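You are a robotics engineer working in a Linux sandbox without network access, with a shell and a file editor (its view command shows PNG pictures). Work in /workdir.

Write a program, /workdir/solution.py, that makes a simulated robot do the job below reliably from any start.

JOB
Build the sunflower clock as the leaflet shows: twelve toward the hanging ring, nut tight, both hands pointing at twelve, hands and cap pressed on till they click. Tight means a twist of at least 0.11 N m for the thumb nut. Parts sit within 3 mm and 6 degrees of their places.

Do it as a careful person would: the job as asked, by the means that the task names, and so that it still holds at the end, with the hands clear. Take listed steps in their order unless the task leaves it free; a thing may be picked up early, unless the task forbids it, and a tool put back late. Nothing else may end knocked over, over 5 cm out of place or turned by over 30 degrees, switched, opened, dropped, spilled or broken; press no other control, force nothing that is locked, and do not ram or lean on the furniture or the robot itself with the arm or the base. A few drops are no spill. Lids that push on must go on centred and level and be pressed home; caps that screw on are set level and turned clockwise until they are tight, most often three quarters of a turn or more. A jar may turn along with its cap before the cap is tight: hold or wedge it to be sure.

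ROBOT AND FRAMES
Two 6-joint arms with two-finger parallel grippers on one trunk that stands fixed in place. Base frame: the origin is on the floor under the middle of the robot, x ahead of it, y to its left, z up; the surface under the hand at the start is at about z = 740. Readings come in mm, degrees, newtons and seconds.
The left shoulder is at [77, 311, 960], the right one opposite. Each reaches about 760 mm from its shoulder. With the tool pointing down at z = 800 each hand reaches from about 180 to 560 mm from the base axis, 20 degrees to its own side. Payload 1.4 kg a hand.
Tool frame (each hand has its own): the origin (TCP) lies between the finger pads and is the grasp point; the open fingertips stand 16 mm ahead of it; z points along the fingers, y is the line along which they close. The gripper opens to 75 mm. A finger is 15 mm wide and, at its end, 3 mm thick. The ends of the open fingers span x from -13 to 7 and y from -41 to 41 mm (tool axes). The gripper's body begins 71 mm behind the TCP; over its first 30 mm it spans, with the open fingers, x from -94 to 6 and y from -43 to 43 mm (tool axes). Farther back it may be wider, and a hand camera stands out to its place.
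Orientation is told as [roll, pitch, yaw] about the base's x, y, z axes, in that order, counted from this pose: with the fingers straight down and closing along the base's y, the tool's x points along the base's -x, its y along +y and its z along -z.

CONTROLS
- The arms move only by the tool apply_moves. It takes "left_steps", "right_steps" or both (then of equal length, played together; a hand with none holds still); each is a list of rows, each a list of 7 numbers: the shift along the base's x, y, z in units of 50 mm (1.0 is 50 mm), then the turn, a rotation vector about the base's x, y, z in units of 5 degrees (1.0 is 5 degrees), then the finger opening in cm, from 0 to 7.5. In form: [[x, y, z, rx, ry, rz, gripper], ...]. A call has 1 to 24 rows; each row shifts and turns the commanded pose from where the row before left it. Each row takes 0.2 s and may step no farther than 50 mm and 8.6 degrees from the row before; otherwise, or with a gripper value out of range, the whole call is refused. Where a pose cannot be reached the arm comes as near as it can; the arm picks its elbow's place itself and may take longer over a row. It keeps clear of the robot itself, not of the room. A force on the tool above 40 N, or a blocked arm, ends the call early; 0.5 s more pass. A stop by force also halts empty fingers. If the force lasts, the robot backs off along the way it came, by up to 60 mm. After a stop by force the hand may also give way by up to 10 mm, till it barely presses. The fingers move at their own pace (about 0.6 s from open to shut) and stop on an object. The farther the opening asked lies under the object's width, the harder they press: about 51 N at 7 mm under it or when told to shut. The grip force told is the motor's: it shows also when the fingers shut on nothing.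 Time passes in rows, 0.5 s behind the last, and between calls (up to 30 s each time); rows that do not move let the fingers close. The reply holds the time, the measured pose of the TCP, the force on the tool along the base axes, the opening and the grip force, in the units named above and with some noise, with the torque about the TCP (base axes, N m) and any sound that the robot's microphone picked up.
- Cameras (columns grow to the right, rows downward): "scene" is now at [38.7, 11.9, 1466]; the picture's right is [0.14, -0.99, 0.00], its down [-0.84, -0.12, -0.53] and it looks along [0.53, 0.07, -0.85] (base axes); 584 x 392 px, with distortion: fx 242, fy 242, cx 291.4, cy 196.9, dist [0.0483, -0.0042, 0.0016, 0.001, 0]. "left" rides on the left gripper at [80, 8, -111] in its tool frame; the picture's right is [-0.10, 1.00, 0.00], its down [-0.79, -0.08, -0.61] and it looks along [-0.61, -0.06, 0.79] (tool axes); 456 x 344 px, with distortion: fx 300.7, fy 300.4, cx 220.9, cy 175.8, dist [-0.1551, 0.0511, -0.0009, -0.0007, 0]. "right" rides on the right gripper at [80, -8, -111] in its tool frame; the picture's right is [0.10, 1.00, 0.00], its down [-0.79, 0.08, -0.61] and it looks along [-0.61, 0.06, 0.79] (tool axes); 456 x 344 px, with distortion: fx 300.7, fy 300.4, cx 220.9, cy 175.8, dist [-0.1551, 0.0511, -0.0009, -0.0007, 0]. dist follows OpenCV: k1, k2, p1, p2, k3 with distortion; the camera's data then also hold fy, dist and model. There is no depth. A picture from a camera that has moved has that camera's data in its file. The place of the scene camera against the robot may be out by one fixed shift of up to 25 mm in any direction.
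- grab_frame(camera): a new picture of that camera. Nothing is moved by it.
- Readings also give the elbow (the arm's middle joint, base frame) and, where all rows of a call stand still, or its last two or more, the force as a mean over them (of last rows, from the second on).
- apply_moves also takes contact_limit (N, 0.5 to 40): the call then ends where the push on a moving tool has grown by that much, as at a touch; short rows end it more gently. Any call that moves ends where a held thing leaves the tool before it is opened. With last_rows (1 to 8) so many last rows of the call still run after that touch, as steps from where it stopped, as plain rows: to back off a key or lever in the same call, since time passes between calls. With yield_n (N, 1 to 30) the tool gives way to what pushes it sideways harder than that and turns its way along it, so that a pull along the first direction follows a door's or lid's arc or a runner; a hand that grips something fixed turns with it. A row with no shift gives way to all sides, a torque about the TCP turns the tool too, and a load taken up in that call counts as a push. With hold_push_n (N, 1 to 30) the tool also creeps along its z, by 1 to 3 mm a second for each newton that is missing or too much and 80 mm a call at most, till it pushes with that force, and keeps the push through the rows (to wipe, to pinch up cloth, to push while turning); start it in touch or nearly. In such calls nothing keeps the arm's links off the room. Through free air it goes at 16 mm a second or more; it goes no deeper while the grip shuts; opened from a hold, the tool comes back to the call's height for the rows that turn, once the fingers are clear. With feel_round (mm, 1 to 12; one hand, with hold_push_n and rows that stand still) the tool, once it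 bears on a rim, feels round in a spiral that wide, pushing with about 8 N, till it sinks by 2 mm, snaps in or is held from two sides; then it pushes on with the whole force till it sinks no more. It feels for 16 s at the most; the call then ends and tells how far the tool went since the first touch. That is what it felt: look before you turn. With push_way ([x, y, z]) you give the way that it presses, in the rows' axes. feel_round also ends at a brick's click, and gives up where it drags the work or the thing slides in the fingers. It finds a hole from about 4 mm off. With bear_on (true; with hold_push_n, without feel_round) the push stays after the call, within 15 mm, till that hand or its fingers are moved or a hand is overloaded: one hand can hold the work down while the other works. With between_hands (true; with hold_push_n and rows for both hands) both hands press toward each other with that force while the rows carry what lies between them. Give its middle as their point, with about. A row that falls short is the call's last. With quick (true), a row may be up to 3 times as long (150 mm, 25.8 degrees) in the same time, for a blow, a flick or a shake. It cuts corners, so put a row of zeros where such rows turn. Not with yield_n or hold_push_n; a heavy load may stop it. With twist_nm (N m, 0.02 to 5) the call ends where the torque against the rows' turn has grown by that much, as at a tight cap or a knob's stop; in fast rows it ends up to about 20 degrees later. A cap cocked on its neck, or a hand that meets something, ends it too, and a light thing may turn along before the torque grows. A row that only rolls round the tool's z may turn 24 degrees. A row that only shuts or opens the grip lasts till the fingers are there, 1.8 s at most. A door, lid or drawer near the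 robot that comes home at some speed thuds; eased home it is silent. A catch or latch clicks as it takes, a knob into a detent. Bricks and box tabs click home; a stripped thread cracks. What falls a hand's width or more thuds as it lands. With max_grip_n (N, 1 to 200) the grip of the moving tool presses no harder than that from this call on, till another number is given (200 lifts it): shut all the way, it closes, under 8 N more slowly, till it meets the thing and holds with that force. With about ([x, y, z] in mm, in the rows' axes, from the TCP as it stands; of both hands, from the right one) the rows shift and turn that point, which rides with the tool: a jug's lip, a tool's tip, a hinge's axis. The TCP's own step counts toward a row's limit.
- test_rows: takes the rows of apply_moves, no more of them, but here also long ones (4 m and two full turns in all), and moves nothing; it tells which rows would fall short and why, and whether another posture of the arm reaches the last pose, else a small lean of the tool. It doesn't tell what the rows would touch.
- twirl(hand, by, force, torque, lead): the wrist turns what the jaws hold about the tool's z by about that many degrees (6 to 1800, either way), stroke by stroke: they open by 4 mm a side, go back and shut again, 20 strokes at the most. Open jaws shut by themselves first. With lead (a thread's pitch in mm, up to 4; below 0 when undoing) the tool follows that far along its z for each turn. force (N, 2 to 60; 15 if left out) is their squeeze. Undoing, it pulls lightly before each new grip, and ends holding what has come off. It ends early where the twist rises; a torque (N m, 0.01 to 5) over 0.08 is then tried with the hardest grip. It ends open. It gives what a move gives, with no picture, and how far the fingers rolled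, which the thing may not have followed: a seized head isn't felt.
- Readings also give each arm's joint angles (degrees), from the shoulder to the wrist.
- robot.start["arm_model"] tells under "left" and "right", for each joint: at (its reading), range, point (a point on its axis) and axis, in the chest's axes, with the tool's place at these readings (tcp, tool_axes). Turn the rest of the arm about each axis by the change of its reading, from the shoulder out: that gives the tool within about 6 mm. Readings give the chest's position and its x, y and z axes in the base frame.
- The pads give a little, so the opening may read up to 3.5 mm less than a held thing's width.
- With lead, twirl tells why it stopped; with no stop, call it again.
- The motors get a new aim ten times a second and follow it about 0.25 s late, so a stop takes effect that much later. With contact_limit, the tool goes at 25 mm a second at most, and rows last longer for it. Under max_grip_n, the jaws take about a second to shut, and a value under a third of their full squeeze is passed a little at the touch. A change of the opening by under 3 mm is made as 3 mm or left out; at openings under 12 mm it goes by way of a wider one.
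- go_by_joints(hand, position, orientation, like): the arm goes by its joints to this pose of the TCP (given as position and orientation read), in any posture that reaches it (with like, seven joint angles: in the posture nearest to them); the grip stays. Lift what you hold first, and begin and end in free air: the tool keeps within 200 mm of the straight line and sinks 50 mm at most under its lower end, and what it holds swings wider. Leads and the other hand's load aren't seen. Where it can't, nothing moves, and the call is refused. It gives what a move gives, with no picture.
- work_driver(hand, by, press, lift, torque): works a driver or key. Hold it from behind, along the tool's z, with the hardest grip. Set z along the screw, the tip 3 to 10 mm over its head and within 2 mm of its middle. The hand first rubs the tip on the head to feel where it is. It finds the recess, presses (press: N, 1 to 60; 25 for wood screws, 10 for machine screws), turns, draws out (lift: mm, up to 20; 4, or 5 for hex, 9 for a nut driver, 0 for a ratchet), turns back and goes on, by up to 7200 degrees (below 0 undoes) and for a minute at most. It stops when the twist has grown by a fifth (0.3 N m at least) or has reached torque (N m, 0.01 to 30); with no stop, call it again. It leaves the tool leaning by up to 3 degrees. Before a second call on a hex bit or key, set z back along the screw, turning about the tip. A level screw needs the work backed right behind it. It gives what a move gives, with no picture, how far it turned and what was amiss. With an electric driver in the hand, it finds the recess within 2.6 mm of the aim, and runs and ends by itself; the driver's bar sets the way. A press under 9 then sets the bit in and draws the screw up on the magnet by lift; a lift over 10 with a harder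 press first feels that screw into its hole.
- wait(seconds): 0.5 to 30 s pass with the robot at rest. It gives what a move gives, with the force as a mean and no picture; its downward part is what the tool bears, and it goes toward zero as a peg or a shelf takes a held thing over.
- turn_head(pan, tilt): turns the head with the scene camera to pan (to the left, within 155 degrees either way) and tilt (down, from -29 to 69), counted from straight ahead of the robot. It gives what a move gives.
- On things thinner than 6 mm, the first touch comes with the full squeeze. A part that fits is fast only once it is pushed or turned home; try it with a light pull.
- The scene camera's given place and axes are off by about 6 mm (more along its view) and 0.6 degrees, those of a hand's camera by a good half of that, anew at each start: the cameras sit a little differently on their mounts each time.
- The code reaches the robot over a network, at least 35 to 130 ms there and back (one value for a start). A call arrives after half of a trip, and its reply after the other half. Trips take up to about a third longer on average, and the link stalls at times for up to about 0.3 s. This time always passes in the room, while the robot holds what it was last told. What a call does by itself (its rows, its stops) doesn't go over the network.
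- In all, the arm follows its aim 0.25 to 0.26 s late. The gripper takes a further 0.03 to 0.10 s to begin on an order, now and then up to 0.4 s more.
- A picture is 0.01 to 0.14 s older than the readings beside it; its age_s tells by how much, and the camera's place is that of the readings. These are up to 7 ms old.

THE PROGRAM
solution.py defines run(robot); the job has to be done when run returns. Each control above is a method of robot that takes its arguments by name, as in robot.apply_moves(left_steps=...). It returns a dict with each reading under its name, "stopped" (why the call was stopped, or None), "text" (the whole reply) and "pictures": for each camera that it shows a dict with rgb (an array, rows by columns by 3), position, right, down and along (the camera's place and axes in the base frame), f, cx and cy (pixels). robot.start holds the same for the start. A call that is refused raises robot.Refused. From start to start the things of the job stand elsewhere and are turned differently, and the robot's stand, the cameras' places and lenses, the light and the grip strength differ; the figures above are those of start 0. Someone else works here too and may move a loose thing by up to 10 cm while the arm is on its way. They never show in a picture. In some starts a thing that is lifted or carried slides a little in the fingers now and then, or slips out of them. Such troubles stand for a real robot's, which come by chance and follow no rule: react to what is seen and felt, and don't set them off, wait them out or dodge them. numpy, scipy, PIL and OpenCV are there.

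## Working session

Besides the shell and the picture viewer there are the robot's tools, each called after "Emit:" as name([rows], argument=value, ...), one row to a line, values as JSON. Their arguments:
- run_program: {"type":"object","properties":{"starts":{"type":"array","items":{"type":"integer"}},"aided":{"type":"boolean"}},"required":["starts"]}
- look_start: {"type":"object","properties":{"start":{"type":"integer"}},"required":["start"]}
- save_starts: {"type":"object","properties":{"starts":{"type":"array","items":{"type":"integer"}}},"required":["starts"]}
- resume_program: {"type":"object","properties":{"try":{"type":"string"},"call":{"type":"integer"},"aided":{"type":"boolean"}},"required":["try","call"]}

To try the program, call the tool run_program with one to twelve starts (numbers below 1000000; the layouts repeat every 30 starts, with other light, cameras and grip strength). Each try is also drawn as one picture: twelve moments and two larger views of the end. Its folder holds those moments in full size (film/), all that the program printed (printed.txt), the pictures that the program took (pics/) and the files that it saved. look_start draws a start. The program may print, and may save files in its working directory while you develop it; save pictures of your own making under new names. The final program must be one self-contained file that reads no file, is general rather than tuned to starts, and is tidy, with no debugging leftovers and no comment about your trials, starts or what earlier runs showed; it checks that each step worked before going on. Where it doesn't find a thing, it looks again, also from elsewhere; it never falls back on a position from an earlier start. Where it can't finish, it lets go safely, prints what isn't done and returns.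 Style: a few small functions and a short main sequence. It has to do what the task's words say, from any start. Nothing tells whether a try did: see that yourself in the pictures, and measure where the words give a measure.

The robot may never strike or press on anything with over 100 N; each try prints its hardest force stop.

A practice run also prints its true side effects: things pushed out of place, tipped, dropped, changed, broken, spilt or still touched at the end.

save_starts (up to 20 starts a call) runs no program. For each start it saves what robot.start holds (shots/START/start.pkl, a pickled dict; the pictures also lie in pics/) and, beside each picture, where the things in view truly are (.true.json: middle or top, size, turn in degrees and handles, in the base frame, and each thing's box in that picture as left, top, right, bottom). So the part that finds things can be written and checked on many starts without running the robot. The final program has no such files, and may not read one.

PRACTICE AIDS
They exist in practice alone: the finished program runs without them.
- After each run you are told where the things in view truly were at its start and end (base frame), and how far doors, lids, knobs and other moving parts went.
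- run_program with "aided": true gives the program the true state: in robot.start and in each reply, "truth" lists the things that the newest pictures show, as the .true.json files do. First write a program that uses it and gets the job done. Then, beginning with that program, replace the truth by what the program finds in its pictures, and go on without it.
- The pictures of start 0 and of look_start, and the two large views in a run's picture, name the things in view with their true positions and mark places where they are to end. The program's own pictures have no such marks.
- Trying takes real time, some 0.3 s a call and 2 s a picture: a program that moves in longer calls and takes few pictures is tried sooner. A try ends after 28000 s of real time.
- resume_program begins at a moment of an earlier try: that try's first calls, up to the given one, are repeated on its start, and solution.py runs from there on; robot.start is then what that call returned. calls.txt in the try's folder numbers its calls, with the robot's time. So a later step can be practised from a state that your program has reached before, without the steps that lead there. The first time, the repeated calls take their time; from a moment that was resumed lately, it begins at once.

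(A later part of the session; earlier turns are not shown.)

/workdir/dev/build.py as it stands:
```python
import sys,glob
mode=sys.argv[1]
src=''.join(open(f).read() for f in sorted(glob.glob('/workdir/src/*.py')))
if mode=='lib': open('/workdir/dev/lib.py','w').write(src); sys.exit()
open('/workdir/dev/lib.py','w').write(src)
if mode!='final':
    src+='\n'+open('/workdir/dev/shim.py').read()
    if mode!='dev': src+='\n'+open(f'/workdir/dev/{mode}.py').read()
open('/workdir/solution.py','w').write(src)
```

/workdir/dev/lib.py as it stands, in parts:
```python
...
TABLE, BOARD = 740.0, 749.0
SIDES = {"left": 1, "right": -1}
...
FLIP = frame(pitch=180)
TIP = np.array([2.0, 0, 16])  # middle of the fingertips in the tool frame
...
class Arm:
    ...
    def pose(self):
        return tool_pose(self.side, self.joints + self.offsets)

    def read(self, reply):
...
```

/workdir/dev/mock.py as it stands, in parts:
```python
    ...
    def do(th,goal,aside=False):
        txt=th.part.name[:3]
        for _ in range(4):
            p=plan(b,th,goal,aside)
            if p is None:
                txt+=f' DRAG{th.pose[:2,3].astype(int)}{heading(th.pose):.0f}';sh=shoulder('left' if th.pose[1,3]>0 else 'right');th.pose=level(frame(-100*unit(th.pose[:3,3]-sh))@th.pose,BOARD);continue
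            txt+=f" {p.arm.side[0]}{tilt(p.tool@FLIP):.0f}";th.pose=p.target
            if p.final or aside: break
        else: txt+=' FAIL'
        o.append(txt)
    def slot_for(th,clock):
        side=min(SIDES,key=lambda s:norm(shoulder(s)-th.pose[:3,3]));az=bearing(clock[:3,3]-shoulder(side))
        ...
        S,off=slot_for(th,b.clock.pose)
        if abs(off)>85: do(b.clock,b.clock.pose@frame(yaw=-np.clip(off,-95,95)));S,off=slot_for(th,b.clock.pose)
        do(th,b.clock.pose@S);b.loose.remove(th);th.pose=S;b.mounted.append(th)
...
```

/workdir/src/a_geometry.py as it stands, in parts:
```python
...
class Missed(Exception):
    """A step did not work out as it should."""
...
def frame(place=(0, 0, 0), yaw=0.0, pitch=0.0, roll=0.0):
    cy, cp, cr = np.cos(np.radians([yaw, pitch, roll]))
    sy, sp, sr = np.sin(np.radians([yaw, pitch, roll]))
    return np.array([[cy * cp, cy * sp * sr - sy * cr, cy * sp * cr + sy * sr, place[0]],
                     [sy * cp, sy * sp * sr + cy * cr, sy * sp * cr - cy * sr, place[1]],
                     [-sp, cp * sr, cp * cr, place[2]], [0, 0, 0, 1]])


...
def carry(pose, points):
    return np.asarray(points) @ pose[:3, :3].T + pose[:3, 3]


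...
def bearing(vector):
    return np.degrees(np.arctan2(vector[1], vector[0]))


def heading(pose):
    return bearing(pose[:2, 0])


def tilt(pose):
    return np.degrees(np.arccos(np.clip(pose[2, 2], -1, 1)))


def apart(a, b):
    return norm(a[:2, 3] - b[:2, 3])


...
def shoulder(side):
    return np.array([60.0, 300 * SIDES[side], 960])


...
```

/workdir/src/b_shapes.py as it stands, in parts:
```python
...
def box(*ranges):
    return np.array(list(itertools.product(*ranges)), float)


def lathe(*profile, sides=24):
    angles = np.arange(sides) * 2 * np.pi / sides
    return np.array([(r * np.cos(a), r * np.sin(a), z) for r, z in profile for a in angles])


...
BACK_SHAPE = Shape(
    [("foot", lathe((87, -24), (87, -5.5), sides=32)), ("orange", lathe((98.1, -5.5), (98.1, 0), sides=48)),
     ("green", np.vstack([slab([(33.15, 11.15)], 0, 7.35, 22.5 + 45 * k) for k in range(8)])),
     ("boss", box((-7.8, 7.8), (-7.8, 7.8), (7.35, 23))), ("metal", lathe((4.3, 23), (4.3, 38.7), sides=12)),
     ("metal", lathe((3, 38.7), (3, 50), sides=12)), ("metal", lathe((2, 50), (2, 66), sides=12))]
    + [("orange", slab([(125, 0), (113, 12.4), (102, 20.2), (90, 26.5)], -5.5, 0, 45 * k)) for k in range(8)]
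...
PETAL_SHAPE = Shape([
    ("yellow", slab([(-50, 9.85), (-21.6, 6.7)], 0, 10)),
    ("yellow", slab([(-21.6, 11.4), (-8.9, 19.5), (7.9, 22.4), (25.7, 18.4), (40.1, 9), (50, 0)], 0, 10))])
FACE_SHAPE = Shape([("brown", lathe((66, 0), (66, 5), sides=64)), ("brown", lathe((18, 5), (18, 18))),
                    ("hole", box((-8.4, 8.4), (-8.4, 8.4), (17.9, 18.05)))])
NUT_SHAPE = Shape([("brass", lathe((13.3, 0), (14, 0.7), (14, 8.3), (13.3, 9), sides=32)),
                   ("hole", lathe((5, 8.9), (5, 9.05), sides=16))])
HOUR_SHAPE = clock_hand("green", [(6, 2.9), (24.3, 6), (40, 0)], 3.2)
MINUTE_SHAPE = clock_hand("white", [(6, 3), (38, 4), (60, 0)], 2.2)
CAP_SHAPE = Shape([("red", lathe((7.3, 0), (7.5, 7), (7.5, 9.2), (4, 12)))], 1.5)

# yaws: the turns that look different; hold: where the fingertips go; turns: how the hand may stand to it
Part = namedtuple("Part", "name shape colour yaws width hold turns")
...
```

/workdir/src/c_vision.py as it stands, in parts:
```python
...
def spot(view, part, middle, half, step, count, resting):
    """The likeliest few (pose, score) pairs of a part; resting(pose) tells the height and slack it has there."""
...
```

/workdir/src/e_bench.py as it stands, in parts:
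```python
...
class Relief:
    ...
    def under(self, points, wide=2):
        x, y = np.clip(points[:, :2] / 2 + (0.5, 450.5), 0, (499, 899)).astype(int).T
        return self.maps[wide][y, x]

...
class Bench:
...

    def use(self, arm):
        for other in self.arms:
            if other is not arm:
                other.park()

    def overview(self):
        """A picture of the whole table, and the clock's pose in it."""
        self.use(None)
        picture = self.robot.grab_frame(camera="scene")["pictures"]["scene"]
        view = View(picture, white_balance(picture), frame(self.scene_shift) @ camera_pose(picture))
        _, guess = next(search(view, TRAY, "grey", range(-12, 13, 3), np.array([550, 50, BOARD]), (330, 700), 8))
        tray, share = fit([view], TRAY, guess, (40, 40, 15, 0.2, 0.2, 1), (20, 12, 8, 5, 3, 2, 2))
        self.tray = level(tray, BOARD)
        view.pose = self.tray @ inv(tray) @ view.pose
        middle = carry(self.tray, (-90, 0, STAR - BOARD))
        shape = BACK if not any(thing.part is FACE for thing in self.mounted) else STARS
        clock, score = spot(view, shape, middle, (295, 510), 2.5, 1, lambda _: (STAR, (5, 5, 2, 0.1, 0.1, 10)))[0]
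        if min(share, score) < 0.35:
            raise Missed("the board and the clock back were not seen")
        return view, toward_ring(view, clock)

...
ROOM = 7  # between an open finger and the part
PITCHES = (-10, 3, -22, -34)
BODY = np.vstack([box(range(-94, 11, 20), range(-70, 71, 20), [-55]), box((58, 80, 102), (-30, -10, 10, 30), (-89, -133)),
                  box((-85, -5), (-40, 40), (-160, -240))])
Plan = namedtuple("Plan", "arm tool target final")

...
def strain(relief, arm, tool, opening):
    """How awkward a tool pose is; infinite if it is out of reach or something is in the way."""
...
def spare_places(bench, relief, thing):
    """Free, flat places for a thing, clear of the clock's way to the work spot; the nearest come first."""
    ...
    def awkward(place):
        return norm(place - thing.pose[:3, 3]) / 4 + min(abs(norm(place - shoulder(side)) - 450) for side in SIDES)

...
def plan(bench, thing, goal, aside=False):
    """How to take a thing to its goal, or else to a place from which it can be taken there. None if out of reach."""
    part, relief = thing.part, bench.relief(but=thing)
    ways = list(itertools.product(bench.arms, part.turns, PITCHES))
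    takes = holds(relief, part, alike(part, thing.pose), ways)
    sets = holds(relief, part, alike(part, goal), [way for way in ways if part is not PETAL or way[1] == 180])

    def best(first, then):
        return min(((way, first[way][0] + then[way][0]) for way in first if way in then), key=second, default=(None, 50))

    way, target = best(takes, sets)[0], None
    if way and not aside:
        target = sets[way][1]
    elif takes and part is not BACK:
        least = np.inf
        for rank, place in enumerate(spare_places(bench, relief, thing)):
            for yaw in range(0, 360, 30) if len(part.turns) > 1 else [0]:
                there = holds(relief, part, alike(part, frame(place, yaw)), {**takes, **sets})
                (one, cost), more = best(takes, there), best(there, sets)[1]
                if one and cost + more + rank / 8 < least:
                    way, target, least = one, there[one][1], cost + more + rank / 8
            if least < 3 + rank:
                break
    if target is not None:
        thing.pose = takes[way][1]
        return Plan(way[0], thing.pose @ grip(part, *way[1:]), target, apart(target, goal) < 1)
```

```bash
cd /workdir && python - <<'E'
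p='/workdir/src/e_bench.py';s=open(p).read()
s=s.replace("PITCHES = (-10, 3, -22, -34)","PITCHES = (-10, 3, -22, -34, 16, 28)")
s=s.replace("box(range(-94, 11, 20), range(-70, 71, 20), [-55])","box(range(-94, 11, 20), range(-48, 49, 16), [-68])")
s=s.replace("return norm(place - thing.pose[:3, 3]) / 4 + min(abs(norm(place - shoulder(side)) - 450) for side in SIDES)",
"return norm(place - thing.pose[:3, 3]) / 3 + max(60, min(abs(norm(place - shoulder(s)) - 480) for s in SIDES))")
s=s.replace('"arm tool target final"','"arm tool target kind"').replace("target, apart(target, goal) < 1)",'target, "set" if apart(target, goal) < 1 else "move")')
s=s.replace('''        shape = BACK if not any(thing.part is FACE for thing in self.mounted) else STARS
        clock, score = spot(view, shape,''','''        clock, score = spot(view, BACK,''')
s+='''

def plan_drag(bench, thing):
    """How to draw a thing that can't be gripped to a spare place, with the shut fingers' tips on top of it."""
    part, relief = thing.part, bench.relief(but=thing)
    arm = bench.nearest_arm(thing)
    outline_points = carry(thing.pose, part.shape.marks[::4, :3])
    floor = relief.under(outline_points).max()

    def bumps(place):
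        shifts = np.linspace(0, place - thing.pose[:3, 3], 20)
        return sum(relief.under(outline_points + shift, 12).max() > max(floor, BOARD) + 1 for shift in shifts) + (
            20 * (place[2] > floor + 1))

    place = min(spare_places(bench, relief, thing), key=bumps)
    target = frame(place, heading(thing.pose))
    options = []
    for touch, lean, turn in itertools.product(part.touches, (-25, 0, 20, 30, 38, 45, 50), (0, 90, -90)):
        point = carry(thing.pose, touch)
        tool = frame(point, bearing(point - shoulder(arm.side)), -lean) @ frame(yaw=turn) @ FLIP @ frame(-TIP)
        overhang = floor - relief.under(point + box((-6, 6), (-6, 6), [0])).min()
        options.append((tool, strain(relief, arm, tool, 0) + norm(touch[:2] - part.hold[:2]) / 30 + overhang / 4))
    tool, cost = min(options, key=second)
    if cost == np.inf:
        raise Missed(f"the {part.name} is out of reach")
    return Plan(arm, tool, target, "drag")
'''
s=s.replace('''    def use(self, arm):''','''    def nearest_arm(self, thing):
        return min(self.arms, key=lambda arm: norm(thing.pose[:3, 3] - shoulder(arm.side)))

    def use(self, arm):''')
open(p,'w').write(s)
p='/workdir/src/b_shapes.py';s=open(p).read()
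s=s[:s.index("# yaws: the turns")]+'''# yaws: the turns to look for; hold: where the fingertips go to grip it; turns: how the hand may stand to it;
# touches: where a fingertip may drag it
Part = namedtuple("Part", "name shape colour yaws width hold turns touches")
ALL_ROUND, ALONG, ORIGIN = range(0, 360, 15), (0, -25, 25, 180, 155, 205), np.zeros(3)
BACK = Part("clock back", BACK_SHAPE, "green", range(0, 45, 5), 16, np.array([0, 0, 11]), (0, 90, 180, 270),
            lathe((75, 0), sides=8))
PETAL = Part("petal", PETAL_SHAPE, "yellow", ALL_ROUND, 45, np.array([8, 0, 0]), (180, 0),
             np.vstack([box((8, -10, 28, -38), [0], [10]), box([8], (-11, 11), [10])]))
FACE = Part("face", FACE_SHAPE, "brown", [0], 36, np.array([0, 0, 5]), ALL_ROUND, lathe((42, 5), sides=8))
NUT = Part("thumb nut", NUT_SHAPE, "brass", [0], 28, ORIGIN, [0], box([0], [0], [9]))
HOUR = Part("hour hand", HOUR_SHAPE, "green", ALL_ROUND, 18, ORIGIN, ALONG, box([0], [0], [9]))
MINUTE = Part("minute hand", MINUTE_SHAPE, "white", range(0, 360, 10), 18, ORIGIN, ALONG, box([0], [0], [9]))
CAP = Part("cap", CAP_SHAPE, "red", [0], 15, ORIGIN, [0], box([0], [0], [12]))
'''
open(p,'w').write(s)
p='/workdir/dev/mock.py';s=open(p).read()
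a=s.index("            if p is None:");b=s.index("        else: txt+=' FAIL'")
s=s[:a]+'''            if p is None:
                try: p=plan_drag(b,th)
                except Missed: txt+=f' FAIL{th.pose[:2,3]}';break
                txt+=f' D{apart(th.pose,p.target):.0f}'
            txt+=f" {p.arm.side[0]}{tilt(p.tool@FLIP):.0f}";th.pose=p.target
            if p.kind=='set' or aside and p.kind=='move': break
'''+s[b:]
s=s.replace("np.clip(off,-95,95)","np.clip(off,-110,110)")
open(p,'w').write(s)
E
python dev/build.py lib; python dev/mock.py
```

```text
0 0 *p r10|clo l10|p r10 r10|p r10|p l10 l10|p l8|p l10|p l22|clo l10|p D81 l20 l10|p D173 l38 l10 l10|fac r22|thu l10|hou r10|min r10|cap l10 110
1 1 *p l10|*p r10|clo l22|p l10 r10|p l10 l10|p l10|p l10|p l10|clo l10|p l16 l10|clo l10|p D101 l20 l10|p D152 l38 l10 l10|fac r34 l10|thu l10|hou r10|min r10|cap l10 166
2 1 *p r10|clo l22|p r10|p r20 r10|p l11|p l10|p l3|p D145 l20 l10|clo l10|p D146 l30 l10|p D190 l38 l10|fac r34 r22|thu l10|hou r10|min r10|cap l10 109
3 0 *p r10|clo l22|p D184 r25 l10 r10|p r10|p l10|p l10|p l10|p l10|clo l10|p D128 l30 l10|p D165 l38 l10 l10|fac r34|thu l10|hou r10|min r10|cap l10 110
4 1 *p r17|*p r10|*fac r22|clo l22|p r10|p r10|p D70 l25 l3|p l10|p l10|p l34 l10|clo l10|p D101 l20 l10|p D192 l38 l10|fac r22|thu l10|hou r10|cap l10 110
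5 1 *p r10|*p l10|clo l22|p r10|p l10|p l10 l10|p l10|p l10|clo l10|p l19|clo l10|p D101 l20 l10|p D173 l30 l10|fac r34 l10|thu l10|hou r10|cap l10 166
6 0 clo l34|p r10|p r10|p l12|p l10|p l10|p l10|clo l10|p D109 l30 l3|p D159 l30 l10|fac r22|thu l10|hou r10|min r10|cap l10 110
7 1 *p l17|*p r10|clo l22|p l10 r10|p l10|p l18|p l18|p l10|clo l10|p l10|clo l10|p D108 l20 l10 l10|p D205 l38 l10|fac r34 l10|thu l10|hou r10|min r10|cap l10 166
8 1 *p r10|*p l10|clo l22|p r10|p l10|p r10 l10|p l10|p l10|clo l10|p l22|clo l10|p D162 l38 l10 l10|p D157 l38 l10 l10|fac r34 l10|thu l10|hou r10|cap l10 166
9 1 *p r8|*p r10|clo l22|p l10 r10|p l10|p l10|p l10|p l10|clo l10|p D83 l20 D87 l20 l3|clo l10|p D101 l20 l10|p D180 l38 l10|fac r34 l10|thu l10|hou r10|min r10|cap l10 166
10 0 *p r10|*fac r22|clo l22|p r10|p r1|p l17|p l17|p l10|p l3|clo l10|p D101 l20 l10|p D140 l30 l10|fac l10|thu l10|hou r10|min r10|cap l10 110
11 1 *p l10|*p r10|clo l22|p r10|p r10|p l10 l10|p l10 l10|p l10|p D32 l20 l10|clo l10|p D93 l20 l10|p D138 l30 l10|fac r22|thu l10|hou r10|min r10|cap l10 110
12 1 *p l3|clo l22|p r10|p r10 l10|p l10 l10|p l10|p l10|clo l10|p D59 l20 l22 l10|clo l10|p l34 l10|p D233 l45 l10|fac r34 l10|thu l10|hou r10|cap l10 166
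13 1 *p r10|clo l22|p r17|p l10|p l10 l10|p l10 l10|p l10|clo l10|p l22|clo l10|p D155 l30 l10 l10|p D154 l38 l10 l10|fac r34|thu l10|hou r10|min r10|cap l10 166
14 1 *p l17|*p r10|*fac r34|clo l10|p r10|p l10|p l10|p l3|p l10|clo l10|p D130 l30 l3|clo l10|p D167 l38 l10 l10|p D201 l45 l10|fac r10|thu l10|hou r10|min r10|cap l10 166
15 0 *p l15|*fac r22|clo l22|p r10|p r10|p l10|p l10|p l10|p l10|clo l10|p D101 l20 l10|p D179 l30 l3|fac l10|thu l10|hou r10|min r10|cap l10 110
16 0 clo l34|p r9|p r22|p D55 l25 r10 l10|p l10|p l10|p l10|clo l10|p D115 l20 l10|p D169 l38 l10|fac r10|thu l10|hou r10|cap l10 110
17 1 *p r10|*p r10|clo l22|p r10|p l10 l10|p l10|p l10|p l10|clo l10|p l22 l10|clo l10|p D101 l20 l10|p D181 l38 l10|fac r22|thu l10|hou r10|cap D206 l25 l10 166
18 1 *p r10|*p r10|clo l22|p r10|p l10|p l9|p l10|p l10|clo l10|p l3|clo l10|p D95 l20 l10|p D198 l30 l10|fac r34 r10|thu l10|hou r10|cap l10 166
19 0 *p r10|clo l22|p l14 r10|p r10|p l16|p l10|p l10|p D151 l20 l10|clo l10|p D111 l20 l10|p D212 l45 l10|fac r22|thu l10|hou r10|cap l10 109
20 1 *p r10|clo l22|p l10 r10|p l16 l10|p r10 l10|p l10|p l10|clo l10|p D124 l20 l10|clo l10|p D125 l30 l10|p D198 l45 l10|fac r34 l10|thu l10|hou r10|min r10|cap l10 166
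21 1 *p l6|*fac r34|clo l22|p r10|p r10 r10|p l16 l10|p l10|p l10|p l22 l10|clo l10|p D101 l20 l10|p D197 l38 l10|fac l10|thu l10|hou r10|min r10|cap l10 110
22 0 *p r9|clo l10|p r12 r10|p r10|p l3|p l10 l10|p l10|p l10|clo l10|p l34|p D163 l38 l10 l10|fac r22|thu l10|hou r10|cap l10 108
23 1 *p r10|*p r10|clo l10|p r10|p l3|p l10|p l10 l10|p l10|clo l10|p l16 l10|clo l10|p D153 l30 l10 l10|p D197 l45 l10|fac r34|thu l10|hou r10|min r10|cap l10 76
24 0 *p r8|clo l22|p r10|p r10|p l10|p l10 l10|p l10|p l16 l10|clo l10|p D137 l30 l10 l10|p D153 l30 l10|fac r34|thu l10|hou r10|cap l10 110
25 0 *p r10|clo l22|p r10|p r10|p D70 l25 l10|p l10 l10|p l10|p l10|clo l10|p D201 l30 l10|p D169 l38 l10|fac r34|thu l10|hou r10|cap l10 110
26 0 *p r11|*p r10|clo l10|p r10|p r10|p l3|p l10|p l10|p l22 l10|clo l10|p D83 l20 l10|p D173 l38 l10 l10|fac r22|thu l10|hou r10|cap l10 109
27 0 *p r10|clo l22|p r10|p r10|p l10 l10|p l10|p l10|p l16 l10|clo l10|p D101 l20 l10|p D153 l30 l10|fac r34|thu l10|hou r10|cap l10 110
28 0 *p D196 r20 l10|*p r10|clo l10|p r10|p l3|p l3|p l10|p l10|clo l10|p l3|clo l10|p D78 l20 l10|p D146 l30 l3|fac r16|thu l10|hou r10|min r10|cap l10 164
29 1 *p r10|*fac r22|clo l22|p r10|p r10|p l28 l10|p l10|p l10 l10|p D76 l20 l10|clo l10|p D101 l20 l10|p D199 l45 l10|fac l10|thu l10|hou r10 r10|min r10 r10|cap l10 -159
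```

```bash
cd /workdir; ls . dev src runs; wc -l src/*.py dev/*.py; cat src/a_geometry.py
```

```text
.:
dev
pics
runs
shots
solution.py
src
start0

dev:
an1.py
build.py
cal1.py
cal2.py
cal3.py
cal4.py
cal5.py
clockcal.pkl
crop.py
e1.py
facecal.pkl
fit0.py
kin.py
kin0.py
lib.py
mock.py
mont.py
shim.py
t1.py
t2.py
ts.py
ts2.py
util.py

runs:
002_start1
004_start9
005_start9
006_start9
007_start9

src:
a_geometry.py
b_shapes.py
c_vision.py
d_arm.py
e_bench.py
   129 src/a_geometry.py
   115 src/b_shapes.py
   242 src/c_vision.py
   128 src/d_arm.py
   268 src/e_bench.py
    17 dev/an1.py
     9 dev/build.py
    23 dev/cal1.py
    41 dev/cal2.py
    20 dev/cal3.py
    38 dev/cal4.py
    24 dev/cal5.py
    11 dev/crop.py
    22 dev/e1.py
   129 dev/fit0.py
    33 dev/kin.py
    14 dev/kin0.py
   882 dev/lib.py
    55 dev/mock.py
    16 dev/mont.py
    38 dev/shim.py
    44 dev/t1.py
    56 dev/t2.py
    29 dev/ts.py
    21 dev/ts2.py
    22 dev/util.py
  2426 total
"""Builds the sunflower clock: petals, face, thumb nut, hour hand, minute hand, cap.

Lengths are in mm and angles in degrees; a pose is a 4 x 4 matrix in the base frame.
"""
import functools
import itertools
from collections import namedtuple
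from operator import itemgetter

import cv2
import numpy as np
from numpy.linalg import inv, norm
from scipy.ndimage import gaussian_filter1d
from scipy.spatial import ConvexHull
from scipy.spatial.transform import Rotation

TABLE, BOARD = 740.0, 749.0
SIDES = {"left": 1, "right": -1}
second = itemgetter(1)


class Missed(Exception):
    """A step did not work out as it should."""


# ---------------------------------------------------------------- poses and joints

def frame(place=(0, 0, 0), yaw=0.0, pitch=0.0, roll=0.0):
    cy, cp, cr = np.cos(np.radians([yaw, pitch, roll]))
    sy, sp, sr = np.sin(np.radians([yaw, pitch, roll]))
    return np.array([[cy * cp, cy * sp * sr - sy * cr, cy * sp * cr + sy * sr, place[0]],
                     [sy * cp, sy * sp * sr + cy * cr, sy * sp * cr - cy * sr, place[1]],
                     [-sp, cp * sr, cp * cr, place[2]], [0, 0, 0, 1]])


FLIP = frame(pitch=180)
TIP = np.array([2.0, 0, 16])  # middle of the fingertips in the tool frame


def carry(pose, points):
    return np.asarray(points) @ pose[:3, :3].T + pose[:3, 3]


def raised(pose, height):
    return frame((0, 0, height)) @ pose


def level(pose, height):
    return frame((*pose[:2, 3], height), heading(pose))


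def unit(vectors):
    return vectors / norm(vectors, axis=-1, keepdims=True)


def wrap(angle, period=360):
    return (angle + period / 2) % period - period / 2


def bearing(vector):
    return np.degrees(np.arctan2(vector[1], vector[0]))


def heading(pose):
    return bearing(pose[:2, 0])


def tilt(pose):
    return np.degrees(np.arccos(np.clip(pose[2, 2], -1, 1)))


def apart(a, b):
    return norm(a[:2, 3] - b[:2, 3])


def nudge(pose, change):
    """The pose shifted and turned (rotation vector) along its own axes."""
    step = frame(change[:3])
    step[:3, :3] = Rotation.from_rotvec(change[3:], degrees=True).as_matrix()
    return pose @ step


def gap(a, b):
    """The change that nudges pose a into pose b."""
    step = inv(a) @ b
    return np.r_[step[:3, 3], Rotation.from_matrix(step[:3, :3]).as_rotvec(degrees=True)]


def between(a, b, share):
    return nudge(a, share * gap(a, b))


def shoulder(side):
    return np.array([60.0, 300 * SIDES[side], 960])


def tool_pose(side, q):
    """Joints: swing, shoulder, elbow, wrist pitch, wrist roll, spin."""
    return (frame(shoulder(side), q[0]) @ frame((20, 0, 0), pitch=q[1]) @ frame((0, 0, 264), pitch=q[2] - 90)
            @ frame((245, 0, 60), pitch=q[3] - 90) @ frame((0, 0, -74), roll=q[4]) @ frame(yaw=q[5])
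            @ frame((-44, 0, -166.3)) @ FLIP)


def joints_for(side, pose):
    """The joints that give a tool pose; the arm falls short where that is too far."""
    wrist = carry(pose, (-44, 0, -166.3)) - shoulder(side)
    swing = bearing(wrist)
    turn = frame(yaw=-swing) @ pose @ FLIP
    pitch = np.arctan2(turn[0, 2], turn[2, 2])
    roll, spin = -np.arcsin(turn[1, 2]), np.arctan2(turn[1, 0], turn[1, 1])
    out, up = norm(wrist[:2]) - 20 + 74 * np.sin(pitch), wrist[2] + 74 * np.cos(pitch)
    fore = np.hypot(245, 60)
    bend = np.arccos(np.clip((out ** 2 + up ** 2 - 264 ** 2 - fore ** 2) / (2 * 264 * fore), -1, 0.985))
    lift = np.arctan2(out, up) - np.arctan2(fore * np.sin(bend), 264 + fore * np.cos(bend))
    elbow = bend + np.arctan2(60, 245)
    return np.r_[swing, np.degrees([lift, elbow, pitch - lift - elbow + np.pi, roll, spin])]


def joint_margin(side, pose):
    """How many degrees the joint nearest to its limit has left."""
    q = joints_for(side, pose)
    return min(q[1] + 20, q[2] - 28, 160 - q[2], 86 - abs(q[3]), 80 - abs(q[4]), 112 - abs(q[5]))


def rates(function, at):
    """The Jacobian of a function."""
    base = function(at)
    return np.column_stack([(function(at + 1e-3 * e) - base) * 1e3 for e in np.eye(len(at))])
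```

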